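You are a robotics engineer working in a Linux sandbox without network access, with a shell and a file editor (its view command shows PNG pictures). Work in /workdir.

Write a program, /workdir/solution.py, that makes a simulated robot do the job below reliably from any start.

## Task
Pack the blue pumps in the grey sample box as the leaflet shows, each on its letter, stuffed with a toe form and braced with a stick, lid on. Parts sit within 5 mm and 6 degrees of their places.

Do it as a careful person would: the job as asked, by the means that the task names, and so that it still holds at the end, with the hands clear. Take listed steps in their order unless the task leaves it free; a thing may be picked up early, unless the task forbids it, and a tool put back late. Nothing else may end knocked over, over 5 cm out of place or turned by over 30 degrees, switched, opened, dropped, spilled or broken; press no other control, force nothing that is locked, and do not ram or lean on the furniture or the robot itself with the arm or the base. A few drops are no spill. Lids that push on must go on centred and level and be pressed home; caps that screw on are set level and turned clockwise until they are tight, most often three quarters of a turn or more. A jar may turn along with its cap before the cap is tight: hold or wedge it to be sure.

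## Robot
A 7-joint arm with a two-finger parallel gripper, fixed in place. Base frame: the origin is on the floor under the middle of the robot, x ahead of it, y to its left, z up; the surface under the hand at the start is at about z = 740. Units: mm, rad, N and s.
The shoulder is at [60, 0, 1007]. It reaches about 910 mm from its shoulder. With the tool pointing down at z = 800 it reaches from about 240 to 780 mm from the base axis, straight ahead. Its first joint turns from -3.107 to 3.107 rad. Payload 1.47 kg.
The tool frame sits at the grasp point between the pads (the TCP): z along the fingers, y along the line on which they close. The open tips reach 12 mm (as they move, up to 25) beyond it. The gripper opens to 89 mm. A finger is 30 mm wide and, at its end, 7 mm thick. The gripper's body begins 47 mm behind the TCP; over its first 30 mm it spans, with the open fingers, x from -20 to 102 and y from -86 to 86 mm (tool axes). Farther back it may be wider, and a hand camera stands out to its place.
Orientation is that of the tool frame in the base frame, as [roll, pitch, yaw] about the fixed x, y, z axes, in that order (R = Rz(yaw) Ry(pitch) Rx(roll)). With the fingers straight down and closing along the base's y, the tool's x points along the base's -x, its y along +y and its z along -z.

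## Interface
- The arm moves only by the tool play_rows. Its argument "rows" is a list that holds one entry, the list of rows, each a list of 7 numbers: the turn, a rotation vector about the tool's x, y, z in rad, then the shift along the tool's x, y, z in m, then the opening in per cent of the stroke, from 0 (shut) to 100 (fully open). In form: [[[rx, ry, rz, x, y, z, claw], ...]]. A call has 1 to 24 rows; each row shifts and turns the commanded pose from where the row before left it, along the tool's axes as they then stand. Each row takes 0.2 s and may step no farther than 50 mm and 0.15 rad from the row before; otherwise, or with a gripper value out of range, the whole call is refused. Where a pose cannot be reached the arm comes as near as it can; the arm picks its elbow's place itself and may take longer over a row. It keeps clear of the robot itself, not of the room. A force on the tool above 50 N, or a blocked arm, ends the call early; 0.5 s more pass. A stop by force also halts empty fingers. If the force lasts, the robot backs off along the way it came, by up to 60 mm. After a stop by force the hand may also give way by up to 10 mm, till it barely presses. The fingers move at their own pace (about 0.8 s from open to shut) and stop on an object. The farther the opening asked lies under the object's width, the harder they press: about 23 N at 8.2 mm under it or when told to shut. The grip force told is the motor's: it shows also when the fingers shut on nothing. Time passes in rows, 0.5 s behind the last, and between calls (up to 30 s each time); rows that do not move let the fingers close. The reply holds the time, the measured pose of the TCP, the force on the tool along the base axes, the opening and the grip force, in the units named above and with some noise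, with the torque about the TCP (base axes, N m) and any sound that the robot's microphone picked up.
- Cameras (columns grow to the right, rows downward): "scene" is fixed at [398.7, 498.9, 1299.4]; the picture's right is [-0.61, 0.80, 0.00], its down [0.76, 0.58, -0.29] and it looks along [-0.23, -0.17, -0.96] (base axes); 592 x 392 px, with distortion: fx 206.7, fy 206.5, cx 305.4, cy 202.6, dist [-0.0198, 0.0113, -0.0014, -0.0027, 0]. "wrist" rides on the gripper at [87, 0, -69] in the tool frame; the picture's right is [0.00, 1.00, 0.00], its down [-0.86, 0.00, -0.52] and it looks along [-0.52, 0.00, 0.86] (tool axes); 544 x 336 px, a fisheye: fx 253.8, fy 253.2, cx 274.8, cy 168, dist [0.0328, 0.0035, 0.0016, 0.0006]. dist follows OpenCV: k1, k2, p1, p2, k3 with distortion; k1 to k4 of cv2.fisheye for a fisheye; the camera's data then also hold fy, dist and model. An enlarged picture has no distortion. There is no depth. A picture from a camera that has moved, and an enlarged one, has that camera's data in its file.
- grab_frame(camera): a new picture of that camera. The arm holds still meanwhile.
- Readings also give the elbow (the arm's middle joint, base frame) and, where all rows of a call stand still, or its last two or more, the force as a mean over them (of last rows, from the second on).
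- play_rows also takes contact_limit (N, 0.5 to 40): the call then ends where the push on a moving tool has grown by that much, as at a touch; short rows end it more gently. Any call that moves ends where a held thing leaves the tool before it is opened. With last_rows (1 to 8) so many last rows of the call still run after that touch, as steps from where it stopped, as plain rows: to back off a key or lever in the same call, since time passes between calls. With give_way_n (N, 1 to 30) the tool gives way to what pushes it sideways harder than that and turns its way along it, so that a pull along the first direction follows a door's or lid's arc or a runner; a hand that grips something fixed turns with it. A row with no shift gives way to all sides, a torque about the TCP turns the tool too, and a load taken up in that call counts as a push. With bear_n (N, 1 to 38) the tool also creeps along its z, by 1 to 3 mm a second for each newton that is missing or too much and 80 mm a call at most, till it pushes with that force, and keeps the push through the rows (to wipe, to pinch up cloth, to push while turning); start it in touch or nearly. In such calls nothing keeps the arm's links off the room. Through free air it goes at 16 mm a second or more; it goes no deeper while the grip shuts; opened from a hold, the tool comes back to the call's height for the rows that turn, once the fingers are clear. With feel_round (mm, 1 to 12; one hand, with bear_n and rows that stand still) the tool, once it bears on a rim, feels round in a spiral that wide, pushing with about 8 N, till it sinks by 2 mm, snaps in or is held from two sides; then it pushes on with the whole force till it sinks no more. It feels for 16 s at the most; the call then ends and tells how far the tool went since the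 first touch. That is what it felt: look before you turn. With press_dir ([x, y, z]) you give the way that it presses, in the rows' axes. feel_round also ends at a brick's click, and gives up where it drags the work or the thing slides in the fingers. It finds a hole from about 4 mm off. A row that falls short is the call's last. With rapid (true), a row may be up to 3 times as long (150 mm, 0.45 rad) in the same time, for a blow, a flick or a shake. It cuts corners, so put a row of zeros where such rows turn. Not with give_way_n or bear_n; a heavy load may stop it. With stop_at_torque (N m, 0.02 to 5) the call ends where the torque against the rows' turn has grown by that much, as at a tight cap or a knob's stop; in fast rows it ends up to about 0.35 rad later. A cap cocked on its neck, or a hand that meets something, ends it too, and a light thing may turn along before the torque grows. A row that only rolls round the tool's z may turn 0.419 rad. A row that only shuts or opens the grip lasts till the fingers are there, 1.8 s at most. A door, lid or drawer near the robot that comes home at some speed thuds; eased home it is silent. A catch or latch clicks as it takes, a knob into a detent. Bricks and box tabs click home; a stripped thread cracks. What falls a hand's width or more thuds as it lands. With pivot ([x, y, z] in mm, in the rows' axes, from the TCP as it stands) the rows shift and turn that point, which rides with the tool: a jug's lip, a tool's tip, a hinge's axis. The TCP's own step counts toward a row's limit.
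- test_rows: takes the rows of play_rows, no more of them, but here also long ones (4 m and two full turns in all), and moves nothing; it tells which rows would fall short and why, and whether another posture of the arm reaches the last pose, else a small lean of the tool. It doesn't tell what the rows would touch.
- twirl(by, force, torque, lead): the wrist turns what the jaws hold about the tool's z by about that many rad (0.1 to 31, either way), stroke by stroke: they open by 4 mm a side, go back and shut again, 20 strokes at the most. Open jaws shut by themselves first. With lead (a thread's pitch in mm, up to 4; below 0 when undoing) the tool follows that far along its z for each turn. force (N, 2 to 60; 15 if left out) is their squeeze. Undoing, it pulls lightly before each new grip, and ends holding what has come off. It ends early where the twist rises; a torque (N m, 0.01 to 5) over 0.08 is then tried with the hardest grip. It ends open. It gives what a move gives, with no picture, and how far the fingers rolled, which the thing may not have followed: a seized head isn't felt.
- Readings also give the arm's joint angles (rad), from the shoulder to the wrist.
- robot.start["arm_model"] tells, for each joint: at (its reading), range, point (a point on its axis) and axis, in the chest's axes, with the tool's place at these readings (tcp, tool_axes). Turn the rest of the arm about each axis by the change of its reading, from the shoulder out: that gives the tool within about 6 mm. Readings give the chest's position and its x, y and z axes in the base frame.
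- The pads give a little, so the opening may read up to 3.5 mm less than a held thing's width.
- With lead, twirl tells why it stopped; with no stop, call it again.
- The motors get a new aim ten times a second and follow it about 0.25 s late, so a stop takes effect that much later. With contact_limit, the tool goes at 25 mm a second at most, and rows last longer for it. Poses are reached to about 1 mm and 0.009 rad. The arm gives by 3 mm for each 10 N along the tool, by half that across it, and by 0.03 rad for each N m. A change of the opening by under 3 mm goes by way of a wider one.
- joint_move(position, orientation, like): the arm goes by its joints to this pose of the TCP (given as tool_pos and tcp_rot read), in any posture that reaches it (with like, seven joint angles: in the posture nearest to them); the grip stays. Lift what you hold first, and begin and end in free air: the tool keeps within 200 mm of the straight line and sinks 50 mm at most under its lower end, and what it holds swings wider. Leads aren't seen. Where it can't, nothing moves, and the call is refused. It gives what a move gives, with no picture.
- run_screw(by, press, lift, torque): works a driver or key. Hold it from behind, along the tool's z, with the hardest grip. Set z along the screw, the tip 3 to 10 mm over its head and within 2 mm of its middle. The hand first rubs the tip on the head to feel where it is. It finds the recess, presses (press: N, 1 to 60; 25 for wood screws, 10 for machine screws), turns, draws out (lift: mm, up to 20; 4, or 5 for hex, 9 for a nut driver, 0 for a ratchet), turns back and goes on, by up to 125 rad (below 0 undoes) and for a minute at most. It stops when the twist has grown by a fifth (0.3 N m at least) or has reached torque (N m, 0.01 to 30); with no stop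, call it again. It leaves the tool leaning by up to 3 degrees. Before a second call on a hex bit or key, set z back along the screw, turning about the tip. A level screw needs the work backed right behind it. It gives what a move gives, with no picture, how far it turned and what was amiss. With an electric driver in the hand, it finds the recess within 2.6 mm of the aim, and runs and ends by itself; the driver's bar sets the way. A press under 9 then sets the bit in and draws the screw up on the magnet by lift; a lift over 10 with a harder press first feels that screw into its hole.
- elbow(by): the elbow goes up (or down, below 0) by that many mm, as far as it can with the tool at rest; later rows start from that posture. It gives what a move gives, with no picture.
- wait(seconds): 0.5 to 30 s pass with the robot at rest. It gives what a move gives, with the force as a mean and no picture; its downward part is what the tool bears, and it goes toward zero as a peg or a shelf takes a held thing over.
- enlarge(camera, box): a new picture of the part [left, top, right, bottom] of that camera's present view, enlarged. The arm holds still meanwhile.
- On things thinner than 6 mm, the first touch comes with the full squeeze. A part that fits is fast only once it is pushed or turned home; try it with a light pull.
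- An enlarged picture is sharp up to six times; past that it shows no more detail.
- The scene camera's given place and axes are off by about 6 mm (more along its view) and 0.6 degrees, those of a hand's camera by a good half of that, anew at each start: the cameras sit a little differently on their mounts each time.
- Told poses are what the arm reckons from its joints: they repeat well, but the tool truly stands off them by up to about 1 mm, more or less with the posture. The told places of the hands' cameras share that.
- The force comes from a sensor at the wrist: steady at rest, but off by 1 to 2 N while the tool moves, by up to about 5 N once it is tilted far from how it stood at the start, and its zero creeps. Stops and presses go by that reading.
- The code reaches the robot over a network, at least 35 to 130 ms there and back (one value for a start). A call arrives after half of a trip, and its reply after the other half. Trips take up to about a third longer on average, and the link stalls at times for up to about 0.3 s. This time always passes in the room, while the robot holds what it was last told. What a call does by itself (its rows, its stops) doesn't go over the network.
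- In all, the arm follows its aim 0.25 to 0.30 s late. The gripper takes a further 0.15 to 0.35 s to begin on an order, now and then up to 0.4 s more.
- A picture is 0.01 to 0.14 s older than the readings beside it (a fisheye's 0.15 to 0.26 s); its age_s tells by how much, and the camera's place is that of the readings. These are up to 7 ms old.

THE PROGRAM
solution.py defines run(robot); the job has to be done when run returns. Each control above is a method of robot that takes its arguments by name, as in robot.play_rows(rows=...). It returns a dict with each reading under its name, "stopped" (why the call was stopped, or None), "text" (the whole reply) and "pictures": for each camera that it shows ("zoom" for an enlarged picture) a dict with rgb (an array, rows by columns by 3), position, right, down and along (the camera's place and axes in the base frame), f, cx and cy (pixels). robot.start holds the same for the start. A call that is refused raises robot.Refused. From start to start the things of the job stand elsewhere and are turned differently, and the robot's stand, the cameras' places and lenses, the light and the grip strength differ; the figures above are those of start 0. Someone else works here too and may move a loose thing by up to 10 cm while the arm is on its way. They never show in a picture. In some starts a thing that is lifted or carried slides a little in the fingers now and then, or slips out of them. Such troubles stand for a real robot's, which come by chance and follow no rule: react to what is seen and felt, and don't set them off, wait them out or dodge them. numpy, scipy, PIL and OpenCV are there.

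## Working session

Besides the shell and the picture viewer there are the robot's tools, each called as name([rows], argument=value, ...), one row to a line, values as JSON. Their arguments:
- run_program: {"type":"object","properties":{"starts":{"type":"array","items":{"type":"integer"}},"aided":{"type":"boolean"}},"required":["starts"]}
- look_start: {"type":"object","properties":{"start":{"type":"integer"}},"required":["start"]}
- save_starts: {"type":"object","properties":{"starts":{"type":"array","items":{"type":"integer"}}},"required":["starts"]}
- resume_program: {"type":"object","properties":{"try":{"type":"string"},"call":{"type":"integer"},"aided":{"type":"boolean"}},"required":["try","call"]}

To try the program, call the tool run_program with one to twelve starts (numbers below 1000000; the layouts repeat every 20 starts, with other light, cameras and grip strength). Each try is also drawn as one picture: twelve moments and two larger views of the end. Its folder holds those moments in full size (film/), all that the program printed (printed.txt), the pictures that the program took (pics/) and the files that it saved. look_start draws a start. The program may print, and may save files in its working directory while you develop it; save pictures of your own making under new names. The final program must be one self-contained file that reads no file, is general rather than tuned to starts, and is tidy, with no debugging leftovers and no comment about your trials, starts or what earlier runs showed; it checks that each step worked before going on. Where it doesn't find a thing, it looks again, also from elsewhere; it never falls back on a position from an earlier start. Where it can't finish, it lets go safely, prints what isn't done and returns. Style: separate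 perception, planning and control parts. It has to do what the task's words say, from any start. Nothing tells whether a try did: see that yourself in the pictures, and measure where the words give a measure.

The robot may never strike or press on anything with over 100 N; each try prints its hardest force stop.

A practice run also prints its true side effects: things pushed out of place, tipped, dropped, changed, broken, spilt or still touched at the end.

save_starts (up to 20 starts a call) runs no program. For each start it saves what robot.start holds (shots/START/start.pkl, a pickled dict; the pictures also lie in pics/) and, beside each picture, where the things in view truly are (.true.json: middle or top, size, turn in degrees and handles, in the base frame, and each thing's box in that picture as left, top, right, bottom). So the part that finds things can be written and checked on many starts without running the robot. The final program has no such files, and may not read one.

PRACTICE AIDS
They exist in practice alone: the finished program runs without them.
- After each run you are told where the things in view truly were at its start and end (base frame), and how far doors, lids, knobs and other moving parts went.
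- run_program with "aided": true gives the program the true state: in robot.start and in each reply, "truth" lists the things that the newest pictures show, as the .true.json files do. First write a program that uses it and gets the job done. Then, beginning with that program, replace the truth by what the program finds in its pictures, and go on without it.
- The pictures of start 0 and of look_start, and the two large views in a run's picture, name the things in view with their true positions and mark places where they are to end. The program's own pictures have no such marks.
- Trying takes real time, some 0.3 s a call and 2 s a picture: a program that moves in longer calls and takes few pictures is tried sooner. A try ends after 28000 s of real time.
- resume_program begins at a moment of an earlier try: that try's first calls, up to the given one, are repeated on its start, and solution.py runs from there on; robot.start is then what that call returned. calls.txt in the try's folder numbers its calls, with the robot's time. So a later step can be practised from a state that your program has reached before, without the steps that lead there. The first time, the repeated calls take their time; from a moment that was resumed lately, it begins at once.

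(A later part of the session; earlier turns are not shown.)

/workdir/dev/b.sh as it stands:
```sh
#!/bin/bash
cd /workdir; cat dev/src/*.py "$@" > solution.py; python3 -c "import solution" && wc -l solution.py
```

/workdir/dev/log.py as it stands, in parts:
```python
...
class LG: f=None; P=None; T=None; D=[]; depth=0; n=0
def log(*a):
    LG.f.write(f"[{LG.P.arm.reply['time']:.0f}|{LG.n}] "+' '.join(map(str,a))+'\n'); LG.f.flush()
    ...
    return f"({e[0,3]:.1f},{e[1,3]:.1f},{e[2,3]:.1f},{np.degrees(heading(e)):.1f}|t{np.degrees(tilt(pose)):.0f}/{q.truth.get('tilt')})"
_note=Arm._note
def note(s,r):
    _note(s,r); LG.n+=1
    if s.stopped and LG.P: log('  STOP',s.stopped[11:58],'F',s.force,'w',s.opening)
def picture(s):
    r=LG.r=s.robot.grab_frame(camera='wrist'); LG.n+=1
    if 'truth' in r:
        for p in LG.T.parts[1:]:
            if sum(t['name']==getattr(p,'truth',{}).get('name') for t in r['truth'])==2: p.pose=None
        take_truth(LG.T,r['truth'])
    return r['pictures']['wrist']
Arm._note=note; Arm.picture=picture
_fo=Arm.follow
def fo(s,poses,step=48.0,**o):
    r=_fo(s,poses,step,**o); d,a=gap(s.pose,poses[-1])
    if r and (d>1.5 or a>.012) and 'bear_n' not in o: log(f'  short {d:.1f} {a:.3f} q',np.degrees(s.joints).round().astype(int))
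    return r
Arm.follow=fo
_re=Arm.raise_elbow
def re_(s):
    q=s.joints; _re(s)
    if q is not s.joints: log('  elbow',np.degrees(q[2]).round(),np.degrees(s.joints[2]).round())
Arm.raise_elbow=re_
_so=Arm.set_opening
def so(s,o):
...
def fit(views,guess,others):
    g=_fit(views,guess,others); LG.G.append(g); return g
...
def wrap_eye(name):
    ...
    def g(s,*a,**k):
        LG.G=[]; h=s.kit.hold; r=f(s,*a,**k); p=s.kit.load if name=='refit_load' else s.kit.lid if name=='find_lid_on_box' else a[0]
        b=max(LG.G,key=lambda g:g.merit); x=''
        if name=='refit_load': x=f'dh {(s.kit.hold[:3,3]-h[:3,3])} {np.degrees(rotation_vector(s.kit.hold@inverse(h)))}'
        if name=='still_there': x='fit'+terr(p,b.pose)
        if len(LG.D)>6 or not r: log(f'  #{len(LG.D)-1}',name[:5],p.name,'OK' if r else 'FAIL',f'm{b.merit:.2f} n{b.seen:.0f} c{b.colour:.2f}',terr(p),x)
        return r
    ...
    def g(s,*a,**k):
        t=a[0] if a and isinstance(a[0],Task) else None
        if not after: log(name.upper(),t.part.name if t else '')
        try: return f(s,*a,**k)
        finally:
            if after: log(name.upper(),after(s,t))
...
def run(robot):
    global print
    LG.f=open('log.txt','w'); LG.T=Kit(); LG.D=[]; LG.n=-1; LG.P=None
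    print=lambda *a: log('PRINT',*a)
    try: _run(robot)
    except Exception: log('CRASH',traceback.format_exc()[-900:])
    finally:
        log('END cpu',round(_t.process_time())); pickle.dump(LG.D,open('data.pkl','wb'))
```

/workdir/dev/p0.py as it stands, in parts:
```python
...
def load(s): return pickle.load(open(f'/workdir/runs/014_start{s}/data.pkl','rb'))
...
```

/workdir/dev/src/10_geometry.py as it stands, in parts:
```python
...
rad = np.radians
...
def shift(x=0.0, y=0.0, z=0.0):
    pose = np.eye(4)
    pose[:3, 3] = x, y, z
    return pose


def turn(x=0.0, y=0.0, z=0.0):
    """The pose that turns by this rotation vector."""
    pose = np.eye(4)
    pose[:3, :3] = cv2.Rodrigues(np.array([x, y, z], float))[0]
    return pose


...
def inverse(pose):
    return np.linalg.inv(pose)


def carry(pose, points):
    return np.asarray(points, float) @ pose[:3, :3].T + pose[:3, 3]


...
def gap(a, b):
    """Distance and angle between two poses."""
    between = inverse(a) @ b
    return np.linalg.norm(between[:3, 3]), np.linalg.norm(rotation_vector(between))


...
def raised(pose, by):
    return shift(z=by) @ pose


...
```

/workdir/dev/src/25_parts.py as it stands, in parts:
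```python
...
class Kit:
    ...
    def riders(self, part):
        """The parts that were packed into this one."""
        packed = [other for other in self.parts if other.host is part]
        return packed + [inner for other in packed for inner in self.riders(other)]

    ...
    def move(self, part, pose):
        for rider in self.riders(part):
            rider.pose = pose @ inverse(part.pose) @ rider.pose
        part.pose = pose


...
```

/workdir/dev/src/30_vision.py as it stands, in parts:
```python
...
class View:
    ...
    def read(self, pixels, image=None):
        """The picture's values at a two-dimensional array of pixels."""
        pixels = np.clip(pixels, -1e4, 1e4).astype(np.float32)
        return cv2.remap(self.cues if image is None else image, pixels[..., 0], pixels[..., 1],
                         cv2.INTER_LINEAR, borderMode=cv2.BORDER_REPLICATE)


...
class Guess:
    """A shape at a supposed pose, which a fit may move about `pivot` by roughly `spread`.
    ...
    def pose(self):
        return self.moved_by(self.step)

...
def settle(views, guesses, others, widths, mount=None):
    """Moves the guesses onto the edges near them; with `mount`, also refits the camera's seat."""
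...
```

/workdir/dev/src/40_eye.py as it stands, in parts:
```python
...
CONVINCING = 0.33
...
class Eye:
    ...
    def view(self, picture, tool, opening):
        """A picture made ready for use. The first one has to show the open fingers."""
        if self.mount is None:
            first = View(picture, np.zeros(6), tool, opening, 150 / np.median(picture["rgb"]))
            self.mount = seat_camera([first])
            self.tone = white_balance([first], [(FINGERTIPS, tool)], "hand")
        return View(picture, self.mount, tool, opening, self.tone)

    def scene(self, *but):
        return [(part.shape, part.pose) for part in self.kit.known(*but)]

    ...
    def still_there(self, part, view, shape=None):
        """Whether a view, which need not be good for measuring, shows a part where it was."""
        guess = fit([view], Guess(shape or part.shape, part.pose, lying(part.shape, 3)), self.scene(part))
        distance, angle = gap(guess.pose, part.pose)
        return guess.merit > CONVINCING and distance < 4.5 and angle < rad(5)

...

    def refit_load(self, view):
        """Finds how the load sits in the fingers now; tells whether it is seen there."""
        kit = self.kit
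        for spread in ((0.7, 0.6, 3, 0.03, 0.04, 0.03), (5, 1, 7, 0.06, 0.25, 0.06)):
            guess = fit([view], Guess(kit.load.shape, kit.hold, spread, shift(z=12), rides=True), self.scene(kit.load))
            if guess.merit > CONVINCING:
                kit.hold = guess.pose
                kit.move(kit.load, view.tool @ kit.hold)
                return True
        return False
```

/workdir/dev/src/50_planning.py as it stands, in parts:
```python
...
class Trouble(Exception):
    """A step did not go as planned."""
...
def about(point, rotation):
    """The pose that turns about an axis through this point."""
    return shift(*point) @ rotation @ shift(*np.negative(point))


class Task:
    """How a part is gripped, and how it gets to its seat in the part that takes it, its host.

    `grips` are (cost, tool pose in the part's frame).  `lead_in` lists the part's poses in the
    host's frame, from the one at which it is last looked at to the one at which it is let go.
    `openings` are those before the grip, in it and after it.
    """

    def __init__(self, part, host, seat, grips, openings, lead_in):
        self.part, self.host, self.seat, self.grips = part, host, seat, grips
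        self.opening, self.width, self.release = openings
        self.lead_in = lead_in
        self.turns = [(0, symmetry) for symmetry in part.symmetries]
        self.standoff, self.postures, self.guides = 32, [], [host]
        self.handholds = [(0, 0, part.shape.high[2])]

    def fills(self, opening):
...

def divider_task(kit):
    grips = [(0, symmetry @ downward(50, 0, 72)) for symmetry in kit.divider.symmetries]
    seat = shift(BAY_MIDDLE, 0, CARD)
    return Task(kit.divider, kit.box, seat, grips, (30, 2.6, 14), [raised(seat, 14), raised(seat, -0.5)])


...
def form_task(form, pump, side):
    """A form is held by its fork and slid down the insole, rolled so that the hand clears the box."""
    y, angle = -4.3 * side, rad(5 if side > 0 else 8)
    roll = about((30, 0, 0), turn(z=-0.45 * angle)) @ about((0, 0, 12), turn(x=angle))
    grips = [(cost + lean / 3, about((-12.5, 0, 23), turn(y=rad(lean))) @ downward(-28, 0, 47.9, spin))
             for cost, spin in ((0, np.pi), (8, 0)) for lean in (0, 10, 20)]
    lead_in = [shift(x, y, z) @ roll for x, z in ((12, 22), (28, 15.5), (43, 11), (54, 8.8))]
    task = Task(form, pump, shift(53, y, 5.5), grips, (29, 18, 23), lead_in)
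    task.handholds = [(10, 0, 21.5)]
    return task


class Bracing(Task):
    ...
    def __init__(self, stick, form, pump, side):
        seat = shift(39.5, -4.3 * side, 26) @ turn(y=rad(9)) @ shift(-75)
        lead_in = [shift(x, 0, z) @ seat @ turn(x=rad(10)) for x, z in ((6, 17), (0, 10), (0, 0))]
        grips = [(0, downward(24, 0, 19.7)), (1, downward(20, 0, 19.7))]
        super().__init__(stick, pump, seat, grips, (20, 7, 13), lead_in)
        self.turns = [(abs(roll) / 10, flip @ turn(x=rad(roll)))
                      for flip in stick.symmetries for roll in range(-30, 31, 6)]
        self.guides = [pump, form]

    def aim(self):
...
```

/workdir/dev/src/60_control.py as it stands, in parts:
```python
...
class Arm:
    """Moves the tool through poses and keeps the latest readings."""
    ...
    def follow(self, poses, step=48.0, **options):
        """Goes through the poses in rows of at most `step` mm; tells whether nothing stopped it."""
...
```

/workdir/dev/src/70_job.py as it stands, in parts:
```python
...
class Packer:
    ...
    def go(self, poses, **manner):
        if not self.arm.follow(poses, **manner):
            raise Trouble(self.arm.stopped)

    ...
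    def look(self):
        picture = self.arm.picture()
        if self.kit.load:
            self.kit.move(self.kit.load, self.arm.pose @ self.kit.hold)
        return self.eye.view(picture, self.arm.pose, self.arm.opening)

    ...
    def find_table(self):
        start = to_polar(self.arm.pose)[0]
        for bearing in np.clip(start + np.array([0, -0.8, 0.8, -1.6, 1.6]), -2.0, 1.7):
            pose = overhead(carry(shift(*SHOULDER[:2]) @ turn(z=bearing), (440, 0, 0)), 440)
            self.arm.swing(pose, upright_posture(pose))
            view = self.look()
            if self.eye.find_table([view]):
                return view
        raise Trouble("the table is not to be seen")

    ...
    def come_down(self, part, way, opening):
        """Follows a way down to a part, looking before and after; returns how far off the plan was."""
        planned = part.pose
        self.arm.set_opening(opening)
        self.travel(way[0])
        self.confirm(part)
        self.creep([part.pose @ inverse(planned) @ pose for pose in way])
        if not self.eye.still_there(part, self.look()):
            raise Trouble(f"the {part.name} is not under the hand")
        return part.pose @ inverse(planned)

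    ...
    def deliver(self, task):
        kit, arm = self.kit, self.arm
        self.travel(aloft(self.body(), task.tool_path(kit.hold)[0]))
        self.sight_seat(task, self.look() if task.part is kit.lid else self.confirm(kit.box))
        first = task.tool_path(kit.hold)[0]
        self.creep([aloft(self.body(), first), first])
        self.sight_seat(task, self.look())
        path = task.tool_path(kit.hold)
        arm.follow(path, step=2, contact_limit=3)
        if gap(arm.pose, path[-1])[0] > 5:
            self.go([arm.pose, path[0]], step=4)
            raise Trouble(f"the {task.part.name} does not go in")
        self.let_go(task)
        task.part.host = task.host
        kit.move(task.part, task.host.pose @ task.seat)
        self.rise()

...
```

```bash
cd /workdir; python3 - <<'E'
p='dev/src/50_planning.py'; s=open(p).read()
s=s.replace('''        self.standoff, self.postures, self.guides = 32, [], [host]
''','''        self.standoff, self.postures, self.guides = 32, [], [host]
        self.push, self.slack = 3, 5
''')
s=s.replace('''    `openings` are those before the grip, in it and after it.
''','''    `openings` are those before the grip, in it and after it.  The lead-in ends at a push of `push`,
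    and may end `slack` short.
''')
s=s.replace('''    return Task(kit.divider, kit.box, seat, grips, (30, 2.6, 14), [raised(seat, 14), raised(seat, -0.5)])
''','''    lead_in = [shift(x, 0, z) @ seat for x, z in ((9, 74), (-1, 68), (0, 45), (0, -0.5))]
    task = Task(kit.divider, kit.box, seat, grips, (30, 2.6, 14), lead_in)
    task.slack = 8
    return task
''')
s=s.replace('''def divider_task(kit):
''','''def divider_task(kit):
    """The divider passes the box's rim over the pockets, and only then moves back into the bay."""
''')
s=s.replace('''    roll = about((30, 0, 0), turn(z=-0.45 * angle)) @ about((0, 0, 12), turn(x=angle))
''','''    roll = about((10, 0, 0), turn(z=-0.4 * angle)) @ about((0, 0, 12), turn(x=angle))
''')
s=s.replace('''    lead_in = [shift(x, y, z) @ roll for x, z in ((12, 22), (28, 15.5), (43, 11), (54, 8.8))]
    task = Task(form, pump, shift(53, y, 5.5), grips, (29, 18, 23), lead_in)
    task.handholds = [(10, 0, 21.5)]
''','''    lead_in = [shift(x, y, z) @ about((-11, 0, 0), turn(y=rad(dive))) @ roll
               for x, z, dive in ((12, 27, 6), (28, 20, 7), (43, 13.5, 4), (55, 9.3, 0))]
    task = Task(form, pump, shift(53, y, 5.5), grips, (29, 18, 23), lead_in)
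    task.handholds, task.push = [(10, 0, 21.5)], 5
''')
s=s.replace('''        self.guides = [pump, form]
''','''        self.guides, self.slack = [pump, form], 8
''')
open(p,'w').write(s)

p='dev/src/70_job.py'; s=open(p).read()
s=s.replace('''        arm.follow(path, step=2, contact_limit=3)
        if gap(arm.pose, path[-1])[0] > 5:
            self.go([arm.pose, path[0]], step=4)
''','''        arm.follow(path, step=2, contact_limit=task.push)
        if gap(arm.pose, path[-1])[0] > task.slack:
            self.go([pose for pose in path[:0:-1] if pose[2, 3] > arm.pose[2, 3]] + path[:1], step=4)
''')
s=s.replace('''        if not self.eye.still_there(part, self.look()):
            raise Trouble(f"the {part.name} is not under the hand")
''','''        view = self.look()
        if not any(self.eye.still_there(thing, view) for thing in [part, *self.kit.riders(part)]):
            raise Trouble(f"the {part.name} is not under the hand")
''')
open(p,'w').write(s)

p='dev/src/40_eye.py'; s=open(p).read()
i=s.index('    def refit_load')
s=s[:i]+'''    def refit_load(self, view):
        """Finds how the load sits in the fingers now; tells whether it is seen there."""
        kit, others = self.kit, self.scene(self.kit.load)
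        firm, slid = (Guess(kit.load.shape, kit.hold, spread, shift(z=12), rides=True)
                      for spread in ((0.7, 0.6, 3, 0.03, 0.04, 0.03), (5, 1, 7, 0.06, 0.25, 0.06)))
        settle([view], [firm], others, (2.5, 1.4, 0.9))
        best = slid if fit([view], slid, others).merit > firm.merit + 0.12 else firm
        if best.merit > CONVINCING:
            kit.hold = best.pose
            kit.move(kit.load, view.tool @ kit.hold)
        return best.merit > CONVINCING


'''
open(p,'w').write(s)

p='dev/log.py'; s=open(p).read()
s=s.replace('''    if s.stopped and LG.P: log(''','''    if LG.P and 'truth' in r: watch(s,r['truth'])
    if s.stopped and LG.P: log(''')
s=s.replace('''_note=Arm._note
''','''_note=Arm._note
NAMES={'divider':'box divider','left pump':'left blue pump','right pump':'right blue pump','toe form':'pulp toe form','stick':'shoe stick','carton':'heel tip carton','sachet':'drying sachet','lid':'sample box lid'}
LG.rel=None; LG.W={}
def watch(arm,T):
    k=LG.P.kit; held=None
    if k.load:
        c=carry(arm.pose@k.hold,k.load.shape.middle); C=[t for t in T if t['name']==NAMES[k.load.name]]
        if C:
            held=min(C,key=lambda t:np.linalg.norm(c-t['centre'])); rel=carry(inverse(arm.pose),held['centre'])
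            if LG.rel is not None and np.linalg.norm(rel-LG.rel)>2.5: log('  SLIDE',k.load.name,rel-LG.rel,'at',carry(inverse(k.station.pose),held['centre']).round(),'tilt',held.get('tilt'))
            LG.rel=rel
    else: LG.rel=None
    for t in T:
        if t is held or sum(u['name']==t['name'] for u in T)>1 or t['name'] in('pulp toe form','shoe stick'): LG.W.pop(t['name'],0); continue
        o=LG.W.get(t['name']); c=np.array(t['centre'],float); LG.W[t['name']]=c
        if o is not None and np.linalg.norm(c-o)>8: log('  MOVED',t['name'],c-o,'tilt',t.get('tilt'))
''')
s=s.replace("LG.G=[]; h=s.kit.hold;","LG.G=[]; h=s.kit.hold; x='';")
s=s.replace("b=max(LG.G,key=lambda g:g.merit); x=''","b=max(LG.G,key=lambda g:g.merit)")
s=s.replace('''_re=Arm.raise_elbow
def re_(s):
    q=s.joints; _re(s)
    if q is not s.joints: log('  elbow',np.degrees(q[2]).round(),np.degrees(s.joints[2]).round())
Arm.raise_elbow=re_
''','')
s=s.replace("(d>1.5 or a>.012)","(d>2.5 or a>.02)")
s=s.replace("print=lambda *a: log('PRINT',*a)","print=lambda *a: log('PRINT',' '.join(map(str,a))[:90])")
open(p,'w').write(s)
E
cat > dev/s.sh <<'E'
#!/bin/bash
# summary of a batch: dev/s.sh 023
for d in /workdir/runs/$1_*; do echo "== $(basename $d)"; grep -E "PRINT|FAIL|CRASH|END|Error|NUDGE|TURN_BOX|SLIDE|MOVED" $d/log.txt | sed -E 's/Once more: //; s/PRINT //; s/: the force on the tool.*/ force/; s/; the comm.*//; s/  +/ /g' | cut -c1-${2:-100} | head -${3:-12}; done
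E
dev/b.sh dev/log.py; python3 - <<'E'
import pickle
D=pickle.load(open('/workdir/runs/023_start46/data.pkl','rb'))
for i in (12,13): print([(t['centre'],t['yaw'],t.get('tilt')) for t in D[i]['truth'] if 'left blue' in t['name']], D[i]['tool'][:3,3])
E
```

```text
1981 solution.py
[([473.0, -296.0, 781.0], 179.0, 0)] [ 452.1 -226.7  841.1]
[([525.0, -259.0, 781.0], 159.0, 0)] [ 452.8 -226.3  877.6]
```

run_program(starts=[41,44,47,48,49,50,51,52], aided=true)

```text
start 41: the program ran to its end; ended at 720 s after 336 calls; force stops 0; side effects: none; picture: runs/026_start41/film.png
truly, at the start (base frame, mm): sample box middle [522.0, -7.0, 787.0], turned -90.0 degrees; sample box lid middle [501.0, 333.0, 756.0], turned 3.0 degrees; box divider middle [360.0, 45.0, 775.0], turned -93.0 degrees; left blue pump middle [468.0, -314.0, 781.0], turned -180.0 degrees; pulp toe form middle [559.0, -215.0, 755.0], turned -179.0 degrees; shoe stick middle [635.0, -359.0, 759.0], turned -166.0 degrees; right blue pump middle [364.0, -326.0, 781.0], turned 177.0 degrees; pulp toe form middle [556.0, -334.0, 755.0], turned -180.0 degrees; shoe stick middle [675.0, -349.0, 759.0], turned -166.0 degrees; drying sachet middle [547.0, -405.0, 748.0], turned -89.0 degrees; heel tip carton middle [736.0, 248.0, 752.0], turned -162.0 degrees; flannel middle [456.0, -593.0, 757.0], its own corners [[350.0, -578.0, 742.0], [440.0, -631.0, 742.0], [558.0, -621.0, 741.0], [480.0, -529.0, 741.0]], 23% lying open
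truly, at the end (base frame, mm): sample box middle [522.0, -6.0, 787.0], turned -90.0 degrees; sample box lid middle [522.0, -5.0, 820.0], turned -90.0 degrees; leaflet middle [727.0, 0.0, 963.0], turned -90.0 degrees; stick rest middle [656.0, -353.0, 750.0], turned -76.0 degrees
truly, parts that move: pink shoebox right inner wall turns from 90 (shut) to 0 (open) degrees: 0 at the start, 0 to 0 on the way, 0 at the end; pink shoebox right wall top turns from 90 (shut) to 0 (open) degrees: 0 at the start, 0 to 0 on the way, 0 at the end; pink shoebox right outer wall turns from 90 (shut) to 0 (open) degrees: -0 at the start, -0 to -0 on the way, -0 at the end

start 44: the program ran to its end; ended at 522 s after 271 calls; force stops 0; side effects: bp tips is still touched; picture: runs/026_start44/film.png
truly, at the start (base frame, mm): sample box middle [336.0, 393.0, 787.0], turned -52.0 degrees; sample box lid middle [112.0, 579.0, 756.0], turned 45.0 degrees; box divider middle [239.0, 251.0, 775.0], turned -45.0 degrees; left blue pump middle [558.0, 108.0, 781.0], turned -135.0 degrees; pulp toe form middle [569.0, 226.0, 755.0], turned -140.0 degrees; shoe stick middle [661.0, 238.0, 759.0], turned -129.0 degrees; right blue pump middle [474.0, 46.0, 781.0], turned -142.0 degrees; pulp toe form middle [655.0, 142.0, 755.0], turned -139.0 degrees; shoe stick middle [687.0, 271.0, 759.0], turned -129.0 degrees; drying sachet middle [715.0, 108.0, 748.0], turned -54.0 degrees; heel tip carton middle [291.0, 752.0, 752.0], turned -145.0 degrees; leaflet middle [510.0, 511.0, 963.0], turned -45.0 degrees
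truly, at the end (base frame, mm): sample box middle [315.0, 371.0, 787.0], turned -42.0 degrees; sample box lid middle [62.0, 551.0, 756.0], turned 45.0 degrees; box divider middle [300.0, 387.0, 777.0], turned 138.0 degrees; left blue pump middle [326.0, 418.0, 783.0], turned -132.0 degrees; pulp toe form middle [225.0, 386.0, 763.0], turned 49.0 degrees; shoe stick middle [300.0, 441.0, 780.0], turned -133.0 degrees; right blue pump middle [264.0, 349.0, 783.0], turned 48.0 degrees; pulp toe form middle [368.0, 382.0, 763.0], turned -130.0 degrees; shoe stick middle [291.0, 328.0, 780.0], turned 49.0 degrees; drying sachet middle [715.0, 108.0, 748.0], turned -54.0 degrees; heel tip carton middle [439.0, 314.0, 866.0], turned 137.0 degrees; leaflet middle [510.0, 511.0, 963.0], turned -45.0 degrees; stick rest middle [674.0, 254.0, 750.0], turned -39.0 degrees
truly, parts that move: pink shoebox right inner wall turns from 90 (shut) to 0 (open) degrees: 0 at the start, 0 to 0 on the way, 0 at the end

start 47: the program ran to its end; ended at 1277 s after 556 calls; force stops 0; side effects: bp lid is still touched; picture: runs/026_start47/film.png
truly, at the start (base frame, mm): sample box middle [360.0, 387.0, 787.0], turned -43.0 degrees; sample box lid middle [144.0, 576.0, 756.0], turned 43.0 degrees; box divider middle [247.0, 271.0, 775.0], turned -35.0 degrees; left blue pump middle [553.0, 109.0, 781.0], turned -135.0 degrees; pulp toe form middle [562.0, 276.0, 755.0], turned -138.0 degrees; shoe stick middle [716.0, 206.0, 759.0], turned -109.0 degrees; right blue pump middle [488.0, 25.0, 781.0], turned -134.0 degrees; pulp toe form middle [603.0, 172.0, 755.0], turned -129.0 degrees; shoe stick middle [730.0, 246.0, 759.0], turned -109.0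 degrees; drying sachet middle [694.0, 93.0, 748.0], turned -41.0 degrees; heel tip carton middle [327.0, 733.0, 752.0], turned -112.0 degrees
truly, at the end (base frame, mm): sample box middle [360.0, 387.0, 787.0], turned -43.0 degrees; sample box lid middle [338.0, 360.0, 1024.0], turned -44.0 degrees; box divider middle [344.0, 404.0, 777.0], turned 137.0 degrees; left blue pump middle [372.0, 433.0, 783.0], turned -133.0 degrees; pulp toe form middle [270.0, 403.0, 763.0], turned 48.0 degrees; shoe stick middle [347.0, 457.0, 780.0], turned -135.0 degrees; right blue pump middle [309.0, 366.0, 783.0], turned 46.0 degrees; pulp toe form middle [412.0, 396.0, 763.0], turned -134.0 degrees; shoe stick middle [335.0, 343.0, 780.0], turned -139.0 degrees; drying sachet middle [427.0, 266.0, 800.0], turned -45.0 degrees; heel tip carton middle [484.0, 327.0, 804.0], turned 137.0 degrees; leaflet middle [510.0, 510.0, 963.0], turned -45.0 degrees
truly, parts that move: pink shoebox right inner wall turns from 90 (shut) to 0 (open) degrees: 0 at the start, 0 to 0 on the way, 0 at the end; pink shoebox right wall top turns from 90 (shut) to 0 (open) degrees: 0 at the start, 0 to 0 on the way, 0 at the end

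start 48: the program ran to its end; ended at 499 s after 232 calls; force stops 0; side effects: none; picture: runs/026_start48/film.png
truly, at the start (base frame, mm): sample box middle [343.0, 404.0, 787.0], turned -40.0 degrees; sample box lid middle [108.0, 581.0, 756.0], turned 44.0 degrees; box divider middle [254.0, 263.0, 775.0], turned -43.0 degrees; left blue pump middle [558.0, 107.0, 781.0], turned -134.0 degrees; pulp toe form middle [545.0, 266.0, 755.0], turned -146.0 degrees; shoe stick middle [675.0, 263.0, 759.0], turned -149.0 degrees; right blue pump middle [490.0, 46.0, 781.0], turned -135.0 degrees; pulp toe form middle [639.0, 159.0, 755.0], turned -136.0 degrees; shoe stick middle [711.0, 285.0, 759.0], turned -149.0 degrees; drying sachet middle [697.0, 124.0, 748.0], turned -39.0 degrees; heel tip carton middle [331.0, 729.0, 752.0], turned -160.0 degrees; leaflet middle [510.0, 510.0, 963.0], turned -45.0 degrees
truly, at the end (base frame, mm): sample box middle [343.0, 404.0, 787.0], turned -40.0 degrees; sample box lid middle [43.0, 552.0, 756.0], turned 44.0 degrees; box divider middle [325.0, 419.0, 777.0], turned 140.0 degrees; left blue pump middle [351.0, 450.0, 783.0], turned -130.0 degrees; pulp toe form middle [252.0, 414.0, 763.0], turned 51.0 degrees; shoe stick middle [326.0, 473.0, 780.0], turned -130.0 degrees; right blue pump middle [292.0, 380.0, 783.0], turned 50.0 degrees; pulp toe form middle [394.0, 417.0, 763.0], turned -128.0 degrees; shoe stick middle [319.0, 358.0, 780.0], turned 52.0 degrees; drying sachet middle [697.0, 124.0, 748.0], turned -39.0 degrees; heel tip carton middle [331.0, 729.0, 752.0], turned -160.0 degrees; size label middle [-211.0, 709.0, 815.0], turned -45.0 degrees; label feeder middle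 [-185.0, 735.0, 777.0], turned -45.0 degrees
truly, parts that move: pink shoebox right inner wall turns from 90 (shut) to 0 (open) degrees: 0 at the start, 0 to 0 on the way, 0 at the end; pink shoebox right wall top turns from 90 (shut) to 0 (open) degrees: 0 at the start, 0 to 0 on the way, 0 at the end

start 49: the program ran to its end; ended at 484 s after 240 calls; force stops 0; side effects: none; picture: runs/026_start49/film.png
truly, at the start (base frame, mm): sample box middle [531.0, 119.0, 787.0], turned -89.0 degrees; sample box lid middle [496.0, 435.0, 756.0], turned 3.0 degrees; box divider middle [372.0, 77.0, 775.0], turned -91.0 degrees; left blue pump middle [475.0, -209.0, 781.0], turned -179.0 degrees; pulp toe form middle [566.0, -125.0, 755.0], turned 169.0 degrees; shoe stick middle [685.0, -194.0, 759.0], turned -169.0 degrees; right blue pump middle [369.0, -205.0, 781.0], turned -177.0 degrees; pulp toe form middle [560.0, -234.0, 755.0], turned 179.0 degrees; shoe stick middle [726.0, -186.0, 759.0], turned -169.0 degrees; drying sachet middle [579.0, -306.0, 748.0], turned -91.0 degrees; heel tip carton middle [735.0, 399.0, 752.0], turned 150.0 degrees; leaflet middle [722.0, 100.0, 963.0], turned -90.0 degrees
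truly, at the end (base frame, mm): sample box middle [531.0, 119.0, 787.0], turned -89.0 degrees; sample box lid middle [418.0, 441.0, 756.0], turned 3.0 degrees; box divider middle [533.0, 141.0, 777.0], turned 91.0 degrees; left blue pump middle [572.0, 143.0, 783.0], turned -179.0 degrees; shoe stick middle [483.0, 107.0, 780.0], turned 1.0 degrees; right blue pump middle [481.0, 141.0, 783.0], turned 1.0 degrees; pulp toe form middle [575.0, 88.0, 763.0], turned -178.0 degrees; shoe stick middle [573.0, 177.0, 780.0], turned -177.0 degrees; drying sachet middle [579.0, -306.0, 748.0], turned -91.0 degrees; heel tip carton middle [735.0, 399.0, 752.0], turned 150.0 degrees; size label middle [352.0, 750.0, 815.0], turned -90.0 degrees; label feeder middle [389.0, 750.0, 777.0], turned -90.0 degrees; leaflet middle [722.0, 100.0, 963.0], turned -90.0 degrees
truly, parts that move: pink shoebox right inner wall turns from 90 (shut) to 0 (open) degrees: 0 at the start, 0 to 0 on the way, 0 at the end

start 50: the program ran to its end; ended at 485 s after 238 calls; force stops 0; side effects: none; picture: runs/026_start50/film.png
truly, at the start (base frame, mm): sample box middle [361.0, 354.0, 787.0], turned -46.0 degrees; sample box lid middle [152.0, 554.0, 756.0], turned 49.0 degrees; box divider middle [268.0, 236.0, 775.0], turned -44.0 degrees; left blue pump middle [553.0, 109.0, 781.0], turned -135.0 degrees; pulp toe form middle [561.0, 221.0, 755.0], turned -127.0 degrees; shoe stick middle [640.0, 240.0, 759.0], turned -140.0 degrees; right blue pump middle [481.0, 52.0, 781.0], turned -134.0 degrees; pulp toe form middle [632.0, 145.0, 755.0], turned -135.0 degrees; shoe stick middle [673.0, 267.0, 759.0], turned -140.0 degrees; drying sachet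 middle [747.0, 150.0, 748.0], turned -30.0 degrees; heel tip carton middle [299.0, 707.0, 752.0], turned -166.0 degrees
truly, at the end (base frame, mm): sample box middle [362.0, 354.0, 787.0], turned -46.0 degrees; sample box lid middle [53.0, 554.0, 756.0], turned 50.0 degrees; box divider middle [345.0, 370.0, 777.0], turned -46.0 degrees; left blue pump middle [375.0, 399.0, 783.0], turned -136.0 degrees; pulp toe form middle [271.0, 377.0, 763.0], turned 46.0 degrees; shoe stick middle [352.0, 424.0, 780.0], turned -136.0 degrees; right blue pump middle [308.0, 336.0, 783.0], turned 44.0 degrees; pulp toe form middle [415.0, 360.0, 763.0], turned -135.0 degrees; shoe stick middle [334.0, 313.0, 780.0], turned 43.0 degrees; drying sachet middle [747.0, 150.0, 748.0], turned -30.0 degrees; heel tip carton middle [299.0, 707.0, 752.0], turned -166.0 degrees; size label middle [-211.0, 709.0, 815.0], turned -45.0 degrees; label feeder middle [-185.0, 735.0, 777.0], turned -45.0 degrees; pink shoebox right inner wall middle [-355.0, 671.0, 741.0], turned to 0.0 degrees (shut 90.0, open 0.0)
truly, parts that move: pink shoebox right inner wall turns from 90 (shut) to 0 (open) degrees: 0 at the start, 0 to 0 on the way, 0 at the end; pink shoebox right wall top turns from 90 (shut) to 0 (open) degrees: 0 at the start, 0 to 0 on the way, 0 at the end

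start 51: the program ran to its end; ended at 328 s after 154 calls; force stops 0; side effects: none; picture: runs/026_start51/film.png
truly, at the start (base frame, mm): sample box middle [414.0, 92.0, 787.0], turned -97.0 degrees; sample box lid middle [402.0, 425.0, 756.0], turned -8.0 degrees; box divider middle [250.0, 100.0, 775.0], turned -88.0 degrees; left blue pump middle [368.0, -214.0, 781.0], turned 180.0 degrees; pulp toe form middle [530.0, -140.0, 755.0], turned 175.0 degrees; shoe stick middle [612.0, -207.0, 759.0], turned -174.0 degrees; right blue pump middle [263.0, -228.0, 781.0], turned 179.0 degrees; pulp toe form middle [452.0, -177.0, 755.0], turned -165.0 degrees; shoe stick middle [654.0, -203.0, 759.0], turned -174.0 degrees; drying sachet middle [531.0, -266.0, 748.0], turned -125.0 degrees; heel tip carton middle [651.0, 378.0, 752.0], turned -166.0 degrees; leaflet middle [622.0, 100.0, 963.0], turned -90.0 degrees
truly, at the end (base frame, mm): sample box middle [414.0, 92.0, 787.0], turned -97.0 degrees; sample box lid middle [402.0, 425.0, 756.0], turned -8.0 degrees; box divider middle [417.0, 115.0, 777.0], turned 83.0 degrees; left blue pump middle [457.0, 111.0, 783.0], turned 173.0 degrees; pulp toe form middle [530.0, -140.0, 755.0], turned 175.0 degrees; shoe stick middle [612.0, -207.0, 759.0], turned -174.0 degrees; right blue pump middle [367.0, 122.0, 783.0], turned -7.0 degrees; pulp toe form middle [453.0, 57.0, 763.0], turned 173.0 degrees; shoe stick middle [654.0, -203.0, 759.0], turned -174.0 degrees; drying sachet middle [531.0, -266.0, 748.0], turned -125.0 degrees; stick rest middle [632.0, -205.0, 750.0], turned -84.0 degrees; leaflet middle [622.0, 100.0, 963.0], turned -90.0 degrees; flannel middle [356.0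, -493.0, 757.0], its own corners [[250.0, -478.0, 742.0], [340.0, -531.0, 742.0], [458.0, -521.0, 741.0], [380.0, -429.0, 741.0]], 23% lying open

start 52: the program ran to its end; ended at 698 s after 329 calls; force stops 0; side effects: none; picture: runs/026_start52/film.png
truly, at the start (base frame, mm): sample box middle [370.0, 357.0, 787.0], turned -41.0 degrees; sample box lid middle [126.0, 592.0, 756.0], turned 48.0 degrees; box divider middle [247.0, 264.0, 775.0], turned -46.0 degrees; left blue pump middle [553.0, 109.0, 781.0], turned -135.0 degrees; pulp toe form middle [572.0, 232.0, 755.0], turned -134.0 degrees; shoe stick middle [716.0, 201.0, 759.0], turned -128.0 degrees; right blue pump middle [478.0, 37.0, 781.0], turned -134.0 degrees; pulp toe form middle [632.0, 156.0, 755.0], turned -143.0 degrees; shoe stick middle [742.0, 235.0, 759.0], turned -128.0 degrees; drying sachet middle [694.0, 99.0, 748.0], turned -46.0 degrees; heel tip carton middle [332.0, 695.0, 752.0], turned -147.0 degrees; flannel middle [742.0, -97.0, 757.0], its own corners [[656.0, -161.0, 742.0], [757.0, -135.0, 742.0], [834.0, -45.0, 741.0], [714.0, -35.0, 741.0]], 23% lying open; stick rest middle [729.0, 218.0, 750.0], turned -38.0 degrees
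truly, at the end (base frame, mm): sample box middle [367.0, 359.0, 787.0], turned -41.0 degrees; sample box lid middle [369.0, 360.0, 820.0], turned -41.0 degrees; leaflet middle [510.0, 510.0, 963.0], turned -45.0 degrees; stick rest middle [729.0, 217.0, 750.0], turned -38.0 degrees
truly, parts that move: pink shoebox right inner wall turns from 90 (shut) to 0 (open) degrees: 0 at the start, 0 to 0 on the way, 0 at the end; pink shoebox right wall top turns from 90 (shut) to 0 (open) degrees: 0 at the start, 0 to 0 on the way, 0 at the end
```

```bash
cd /workdir; dev/s.sh 026
```

```text
== 026_start41
[139|69] SLIDE right pump [ -4.6 76.7 111.9] at [ 105. -301. 41.] tilt 0
[139|69] stopped in row 8: the held thing left the tool
[143|73] the right pump is not where it was.
[218|110] SLIDE toe form [2. 0.4 5.2] at [266. -37. 23.] tilt 0
[263|132] SLIDE toe form [1.2 0.2 4.4] at [172. 70. 23.] tilt 0
[385|187] MOVED sample box lid [-55. 15. 0.] tilt 0
[416|199] MOVED heel tip carton [-32. 33. 0.] tilt 0
[445|211] MOVED heel tip carton [-13. 27. 0.] tilt 0
[470|223] MOVED heel tip carton [ 0. 10. 0.] tilt 0
[480|228] the carton does not slide.
[544|255] MOVED leaflet [ -25. -830. -90.] tilt 0
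[554|260] MOVED leaflet [ 25. 830. 90.] tilt 0
== 026_start44
[210|110] #27 still toe form FAIL m0.04 n133 c0.21 (50.8,6.8,0.5,7.8|t0/0) fit(57.6,8.3,0.5,9.4|t0/0
[210|110] the toe form is not under the hand.
[216|114] the toe form is not where it was.
[254|132] SLIDE toe form [ 1.1 -0.3 3.5] at [176. 121. 23.] tilt 0
[356|178] TURN_BOX lid
[368|185] #45 still box FAIL m0.30 n253 c0.25 (-0.1,0.2,0.0,0.1|t0/0) fit(-3.6,-0.1,0.0,0.2|t0/0)
[374|188] MOVED sample box [-20. -21. 0.] tilt 0
[374|188] MOVED box divider [-24. -24. 0.] tilt 0
[374|188] MOVED left blue pump [-28. -19. 0.] tilt 0
[374|188] MOVED right blue pump [-18. -30. 0.] tilt 0
[398|200] MOVED sample box lid [-50. -28. 0.] tilt 0
[448|223] the carton does not go in.
== 026_start47
[63|31] SLIDE divider [ 0.1 -0.6 3.7] at [ 66. 18. 145.] tilt 3
[209|104] SLIDE toe form [ 1.4 -0.4 3. ] at [272. -11. 23.] tilt 0
[321|145] the toe form does not slide.
[418|181] the toe form does not slide.
[515|217] the toe form does not slide.
[612|253] the toe form does not slide.
[708|289] the toe form does not slide.
[803|325] the toe form does not slide.
[874|356] SLIDE toe form [1.5 0.3 3.4] at [177. 95. 23.] tilt 0
[1010|412] MOVED sample box lid [-75. -42. 0.] tilt 0
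[1041|424] MOVED heel tip carton [-65. 12. 3.] tilt 6
[1108|455] MOVED leaflet [ 570. -604. -90.] tilt 0
== 026_start48
[210|103] SLIDE toe form [ 1. -0.9 3.2] at [275. 16. 23.] tilt 0
[257|125] SLIDE toe form [1.2 0.1 4.5] at [172. 115. 23.] tilt 0
[388|180] MOVED sample box lid [-43. -26. 0.] tilt 0
[389|181] stopped in row 3: the held thing left the tool
[399|186] the lid is not where it was.
[415|194] MOVED sample box lid [-14. -3. 0.] tilt 0
[416|195] stopped in row 3: the held thing left the tool
[435|203] MOVED sample box lid [17. 1. 0.] tilt 0
[436|204] stopped in row 3: the held thing left the tool
[454|212] MOVED sample box lid [-15. 0. 0.] tilt 0
[455|213] stopped in row 3: the held thing left the tool
[474|221] MOVED sample box lid [ 4. -11. 0.] tilt 0
== 026_start49
[96|51] SLIDE left pump [-1.7 0.4 46.2] at [ 175. -308. 41.] tilt 0
[96|51] stopped in row 7: the held thing left the tool
[209|112] SLIDE toe form [ 1.4 -0.3 2.8] at [276. -13. 23.] tilt 0
[380|189] MOVED sample box lid [-58. 16. 0.] tilt 0
[381|190] stopped in row 3: the held thing left the tool
[400|199] MOVED sample box lid [-15. 9. 0.] tilt 0
[401|200] stopped in row 3: the held thing left the tool
[419|208] MOVED sample box lid [ -4. -12. 0.] tilt 0
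[420|209] stopped in row 3: the held thing left the tool
[438|217] MOVED sample box lid [12. 12. 0.] tilt 0
[439|218] stopped in row 3: the held thing left the tool
[456|226] MOVED sample box lid [-9. -3. 0.] tilt 0
== 026_start50
[18|12] #3 locat divider FAIL m0.07 n356 c0.17 - 
[118|63] SLIDE left pump [-0.9 0.1 3.3] at [ 168. -313. 148.] tilt 4
[258|133] SLIDE toe form [0.2 0.3 3.1] at [158. 75. 23.] tilt 0
[379|187] MOVED sample box lid [-89. -1. 0.] tilt 0
[380|188] stopped in row 3: the held thing left the tool
[389|193] the lid is not where it was.
[404|200] MOVED sample box lid [-14. -3. 0.] tilt 0
[404|201] stopped in row 3: the held thing left the tool
[423|209] MOVED sample box lid [11. 11. 0.] tilt 0
[424|210] stopped in row 3: the held thing left the tool
[442|218] MOVED sample box lid [-13. -7. 0.] tilt 0
[443|219] stopped in row 3: the held thing left the tool
== 026_start51
[201|100] SLIDE toe form [0.4 0.5 4.2] at [255. -43. 23.] tilt 0
[228|111] the toe form is not felt.
[244|118] the toe form is not felt.
[259|125] the toe form is not felt.
[276|132] the toe form is not felt.
[292|139] the toe form is not felt.
[308|146] the toe form is not felt.
[324|153] the toe form is not felt.
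[328|154] Not done: the toe form is not packed.
[328|154] END cpu 30
== 026_start52
[201|103] SLIDE toe form [2.1 0.2 5.2] at [261. -37. 23.] tilt 0
[237|122] #29 refit toe form FAIL m0.31 n97 c0.14 (-2.3,2.5,0.6,1.9|t10/10) dh [0. 0. 0.] [-0. 0. 0.
[237|122] the toe form is not seen in the hand.
[257|131] SLIDE toe form [0.7 0.9 3.4] at [159. 65. 23.] tilt 0
[385|188] MOVED sample box lid [-75. -43. 0.] tilt 0
[417|200] MOVED heel tip carton [-26. 0. 0.] tilt 0
[448|212] MOVED heel tip carton [-29. 0. 0.] tilt 0
[479|224] MOVED heel tip carton [-41. -7. 0.] tilt 0
[488|229] the carton does not slide.
[575|269] SLIDE sachet [ 0. -0. 4.1] at [ 182. -144. 60.] tilt 0
[652|308] SLIDE lid [ 0.8 -6. 0. ] at [216. -9. 105.] tilt 9
[663|314] NUDGE_LID 
```

```bash
cd /workdir
F='cut -c1-135'; echo 47; sed -n '/^\[22[0-9]|.*FETCH toe/,/^\[321/p' runs/026_start47/log.txt | $F | head -24; echo 51; grep -A7 -m1 "DRAG toe" runs/026_start51/log.txt | $F; echo 41;  sed -n '/FETCH carton/,/DELIVER carton/p' runs/026_start41/log.txt | $F | head -30
```

```text
47
51
[206|103] DRAG toe form
[220|108]   #26 locat toe form OK m0.60 n113 c0.93 (-0.1,-0.8,0.5,0.1|t0/0) 
[224|110]   #27 still toe form OK m0.56 n86 c0.89 (-0.1,-0.8,0.5,0.1|t0/0) fit(0.1,-0.6,0.5,0.5|t0/0)
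[228|111] PRINT Once more: the toe form is not felt.
[232|112] FETCH toe form
[232|112] DRAG toe form
[236|115]   #28 locat toe form OK m0.58 n113 c0.93 (0.1,-0.7,0.5,-0.0|t0/0) 
[240|117]   #29 still toe form OK m0.54 n83 c0.87 (0.1,-0.7,0.5,-0.0|t0/0) fit(0.2,-0.4,0.5,1.0|t0/0)
41
[393|192] FETCH carton
[393|192] DRAG carton
[403|195]   #47 locat carton OK m0.69 n86 c0.84 (0.3,-0.5,0.0,-0.1|t0/0) 
[407|197]   #48 still carton OK m0.75 n81 c0.79 (0.3,-0.5,0.0,-0.1|t0/0) fit(0.1,-0.4,0.0,-0.7|t0/0)
[411|198]   STOP row 14: the force on the tool changed by as muc F [-0.6  0.4  1.8] w 3.6
[416|199]   MOVED heel tip carton [-32.  33.   0.] tilt 0
[425|204]   #49 locat carton OK m0.72 n46 c0.65 (0.6,-0.1,0.0,0.2|t0/0) 
[425|204] DRAG carton
[432|207]   #50 locat carton OK m0.82 n70 c0.83 (0.3,-0.1,0.0,0.3|t0/0) 
[437|209]   #51 still carton OK m0.82 n107 c0.84 (0.3,-0.1,0.0,0.3|t0/0) fit(0.1,-0.0,0.0,-0.2|t0/0)
[441|210]   STOP row 14: the force on the tool changed by as muc F [-0.1  0.   0.4] w 3.9
[445|211]   MOVED heel tip carton [-13.  27.   0.] tilt 0
[454|216]   #52 locat carton OK m0.77 n50 c0.62 (0.7,0.4,0.0,-0.5|t0/0) 
[454|216] DRAG carton
[460|219]   #53 locat carton OK m0.78 n86 c0.70 (0.4,0.4,0.0,-0.1|t0/0) 
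[464|221]   #54 still carton OK m0.74 n100 c0.74 (0.4,0.4,0.0,-0.1|t0/0) fit(0.2,0.6,0.0,-0.2|t0/0)
[468|222]   STOP row 13: the force on the tool changed by as muc F [0.2 0.1 1. ] w 3.6
[470|223]   MOVED heel tip carton [ 0. 10.  0.] tilt 0
[472|224]   short 2.5 0.002 q [ 18  63  21  48 -20  71 -25]
[480|228]   #55 locat carton OK m0.79 n50 c0.69 (0.7,0.3,0.0,-0.0|t0/0) 
[480|228] PRINT Once more: the carton does not slide.
[480|228] FETCH carton
[488|232]   #56 locat carton OK m0.80 n92 c0.83 (0.6,0.4,0.0,-0.1|t0/0) 
[494|234]   #57 still carton OK m0.82 n110 c0.86 (0.6,0.4,0.0,-0.1|t0/0) fit(0.4,0.7,0.0,0.3|t0/0)
[498|236]   shut 50.7
[506|238] DELIVER carton
```

```bash
cd /workdir; F='cut -c1-150'; echo 44; sed -n '/FETCH carton/,$p' runs/026_start44/log.txt | $F | head -20; echo 47; sed -n '/FETCH lid/,$p' runs/026_start47/log.txt | $F | head -22; grep -h VERIFY runs/026_start{41,52,47,48}/log.txt | sed 's/.*VERIFY//; s/  */ /g'
```

```text
44
[406|205] FETCH carton
[414|209]   #50 locat carton OK m0.67 n75 c0.81 (-0.9,0.3,0.0,0.2|t0/0) 
[419|211]   #51 still carton OK m0.75 n104 c0.79 (-0.9,0.3,0.0,0.2|t0/0) fit(-0.8,-1.6,0.0,-0.2|t0/0)
[424|213]   shut 50.8
[431|215] DELIVER carton
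[440|217]   short 3.3 0.002 q [ 46   9   2 120 -25  53 -74]
[441|219]   #52 locat box OK m0.60 n188 c0.68 (0.5,0.3,0.0,-0.2|t0/0) 
[441|219]   #52 refit carton OK m0.82 n89 c0.79 (0.6,-2.9,-1.3,-0.1|t1/0) dh [-3.4 -0.1  2.8] [ 0.  -1.1 -0.1]
[441|219]   #52 track box OK m0.60 n188 c0.67 (0.8,0.1,0.0,-0.3|t0/0) 
[444|221]   #53 refit carton OK m0.79 n90 c0.78 (-0.1,-3.2,-1.9,0.5|t1/1) dh [-0.8 -0.2  0.4] [-0.1 -1.3  0.1]
[444|221]   #53 track box OK m0.48 n148 c0.73 (0.6,-0.2,0.0,-0.1|t0/0) 
[447|222]   STOP row 10: the force on the tool changed by as muc F [-0.6 -0.4  0.3] w 50.8
[448|223] PRINT Once more: the carton does not go in.
[451|224] DELIVER carton
[452|226]   #54 locat box OK m0.53 n192 c0.68 (0.8,-0.2,0.0,-0.1|t0/0) 
[452|226]   #54 refit carton OK m0.81 n88 c0.81 (0.1,-3.4,-2.5,0.1|t1/2) dh [-0.4 -0.2  0.9] [-0.2  0.9 -0.1]
[452|226]   #54 track box OK m0.53 n192 c0.68 (0.9,-0.2,0.0,-0.1|t0/0) 
[456|228]   #55 refit carton OK m0.81 n89 c0.80 (0.2,-4.0,-1.8,1.0|t1/1) dh [ 0.2  0.4 -0.6] [-0.4 -0.9 -0.3]
[456|228]   #55 track box OK m0.52 n150 c0.74 (0.9,-0.1,0.0,-0.1|t0/0) 
[458|229]   STOP row 8: the force on the tool changed by as much F [-0.7 -0.5  0.1] w 50.8
47
[1157|480] FETCH lid
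[1164|484]   #116 locat lid OK m0.76 n185 c0.94 (0.7,-0.1,0.0,-0.3|t0/0) 
[1176|492]   #117 locat lid OK m0.75 n249 c0.88 (0.8,0.8,0.0,-0.2|t0/0) 
[1185|495]   #118 still lid OK m0.81 n69 c0.42 (0.8,0.8,0.0,-0.2|t0/0) fit(-2.5,3.4,0.0,-1.5|t0/0)
[1189|497]   shut 32.0
[1198|500] DELIVER lid
[1209|504]   #119 refit lid OK m0.67 n136 c0.64 (-0.3,-2.0,-0.4,-0.6|t10/10) dh [-1.6 -0.2  3.6] [ 0.  -0.6  0.1]
[1209|504]   #119 still box FAIL m0.50 n230 c0.26 (-0.3,0.8,0.0,-0.3|t0/0) fit(1.2,-3.8,0.0,-1.0|t0/0)
[1212|507]   #120 locat box OK m0.49 n262 c0.25 (-0.5,0.8,0.0,-0.5|t0/0) 
[1212|507] PRINT Once more: the box is not where it was.
[1215|508] DELIVER lid
[1217|511]   #121 refit lid OK m0.68 n136 c0.61 (-0.1,-1.9,1.2,-0.1|t10/10) dh [-0.1  1.1 -0.1] [-0.3 -0.  -0. ]
[1217|511]   #121 still box FAIL m0.51 n232 c0.29 (-0.5,0.8,0.0,-0.5|t0/0) fit(1.1,-3.6,0.0,-0.9|t0/0)
[1221|514]   #122 locat box OK m0.51 n238 c0.28 (-0.6,1.0,0.0,-0.5|t0/0) 
[1221|514] PRINT Once more: the box is not where it was.
[1224|515] DELIVER lid
[1226|518]   #123 refit lid OK m0.66 n137 c0.62 (0.3,-2.3,0.6,-0.6|t10/11) dh [-0.  -0.2  0.5] [ 0.1 -0.   0.1]
[1226|518]   #123 still box OK m0.42 n229 c0.28 (-0.6,1.0,0.0,-0.5|t0/0) fit(1.6,-2.4,0.0,-0.4|t0/0)
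[1228|520]   #124 refit lid OK m0.69 n137 c0.61 (0.2,-2.3,0.6,-0.2|t11/11) dh [-0.4  0.3 -0.4] [-0.  -0.1  0. ]
[1228|520]   #124 still box FAIL m0.52 n207 c0.27 (-0.6,1.0,0.0,-0.5|t0/0) fit(1.3,-3.7,0.0,-1.0|t0/0)
[1234|524]   #125 locat box OK m0.49 n272 c0.26 (-0.6,1.0,0.0,-0.5|t0/0) 
[1234|524] PRINT Once more: the box is not where it was.
 divider est [ 0.2 -0.4 0.1] 0.2 true [-1. 0. 0.] -0.0
 left pump est [ 0.4 1.5 -0.1] -0.5 true [0. 0.5 0.5] -0.0
 right pump est [ 0. 0.3 -0.3] -0.1 true [0. 0.5 0.5] 0.0
 toe form est [-0.9 0.6 -0.3] 0.2 true [ 0. 1.3 -0.5] 0.0
 toe form est [-0.2 1.2 -0.4] 1.1 true [ 1. 0.7 -0.5] 0.0
 stick est [ 0.2 0.7 -0.4] 0.4 true [-0.4 0.3 -0.3] -1.0
 stick est [-0.4 0.8 0. ] 0.5 true [ 0.6 -0.3 -0.1] 2.0
 carton est [-0.1 1.1 -0.3] -0.8 true [-1. 2. 1.] -0.0
 sachet est [ 0.4 -0.2 -1.4] -0.3 true [1. 1. 1.] -0.0
 divider est [0.6 0.4 0.3] 0.6 true [-0.3 0.9 0. ] 0.0
 left pump est [0.1 1.2 0.2] -0.1 true [0.4 0.8 0.5] 0.0
 right pump est [-0.5 0.6 -0. ] -0.1 true [0.4 0.3 0.5] 0.0
 toe form est [ 0.3 0.6 -0.2] -0.2 true [ 1. 1.2 -0.5] -0.0
 toe form est [ 0.1 1.4 -0.2] 1.5 true [ 0.9 1.2 -0.5] 1.0
 stick est [-0.7 1.2 0.3] 0.3 true [ 0. 1. -0.2] 2.0
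 stick est [-1.4 1. 0.1] 0.5 true [-1.7 -0.3 0.5] -5.1
 carton est [0. 1.5 0.3] -0.3 true [-0.8 1.8 1. ] -0.0
 sachet est [ 0.1 -0.8 -0.8] 1.2 true [-0.6 0.6 1. ] 1.0
 divider est [0.8 0.8 0.2] 0.2 true [-0.3 1.5 0. ] -0.0
 left pump est [-0.3 1.2 0.1] 0.1 true [0.4 1.3 0.5] 0.0
 right pump est [0.1 0.8 0.2] -0.2 true [-0.1 -0.4 0.5] -1.0
 toe form est [0.6 0.2 0.3] -0.4 true [ 1.5 -0.5 -0.5] -1.0
 toe form est [ 0.6 1.1 -0.3] 1.8 true [ 0.8 1.2 -0.5] 2.0
 stick est [-0.3 -0.2 0.1] -0.1 true [-0. -0.2 -0.2] -2.0
 stick est [ 0.3 -0. -0.1] 0.0 true [-0.1 -0.8 -0.2] -5.1
 carton est [0.1 1.2 0.4] 0.1 true [-1.3 1.4 1. ] -0.0
 sachet est [-0.4 0. -1.2] -0.7 true [-0.8 1.5 1. ] -2.0
 divider est [-0.2 0.7 0.3] -0.3 true [-0.4 -0.1 0. ] -0.0
 left pump est [-0.3 0.6 -0. ] 0.1 true [-0.4 -0.1 0.5] -0.0
 right pump est [-0.2 1.5 -0.1] 0.3 true [0.6 0.7 0.5] -0.0
 toe form est [0.3 0.9 0.2] 1.0 true [ 1.2 1.7 -0.5] 2.0
 toe form est [-1.1 1.2 -0.1] 2.1 true [-0.5 0.4 -0.5] 1.0
 stick est [-0. 0.8 0.4] 0.2 true [ 0.7 0.8 -0.1] 0.0
 stick est [0.6 0.4 0.3] 0.0 true [-0.2 0.2 -0.3] 2.0
```

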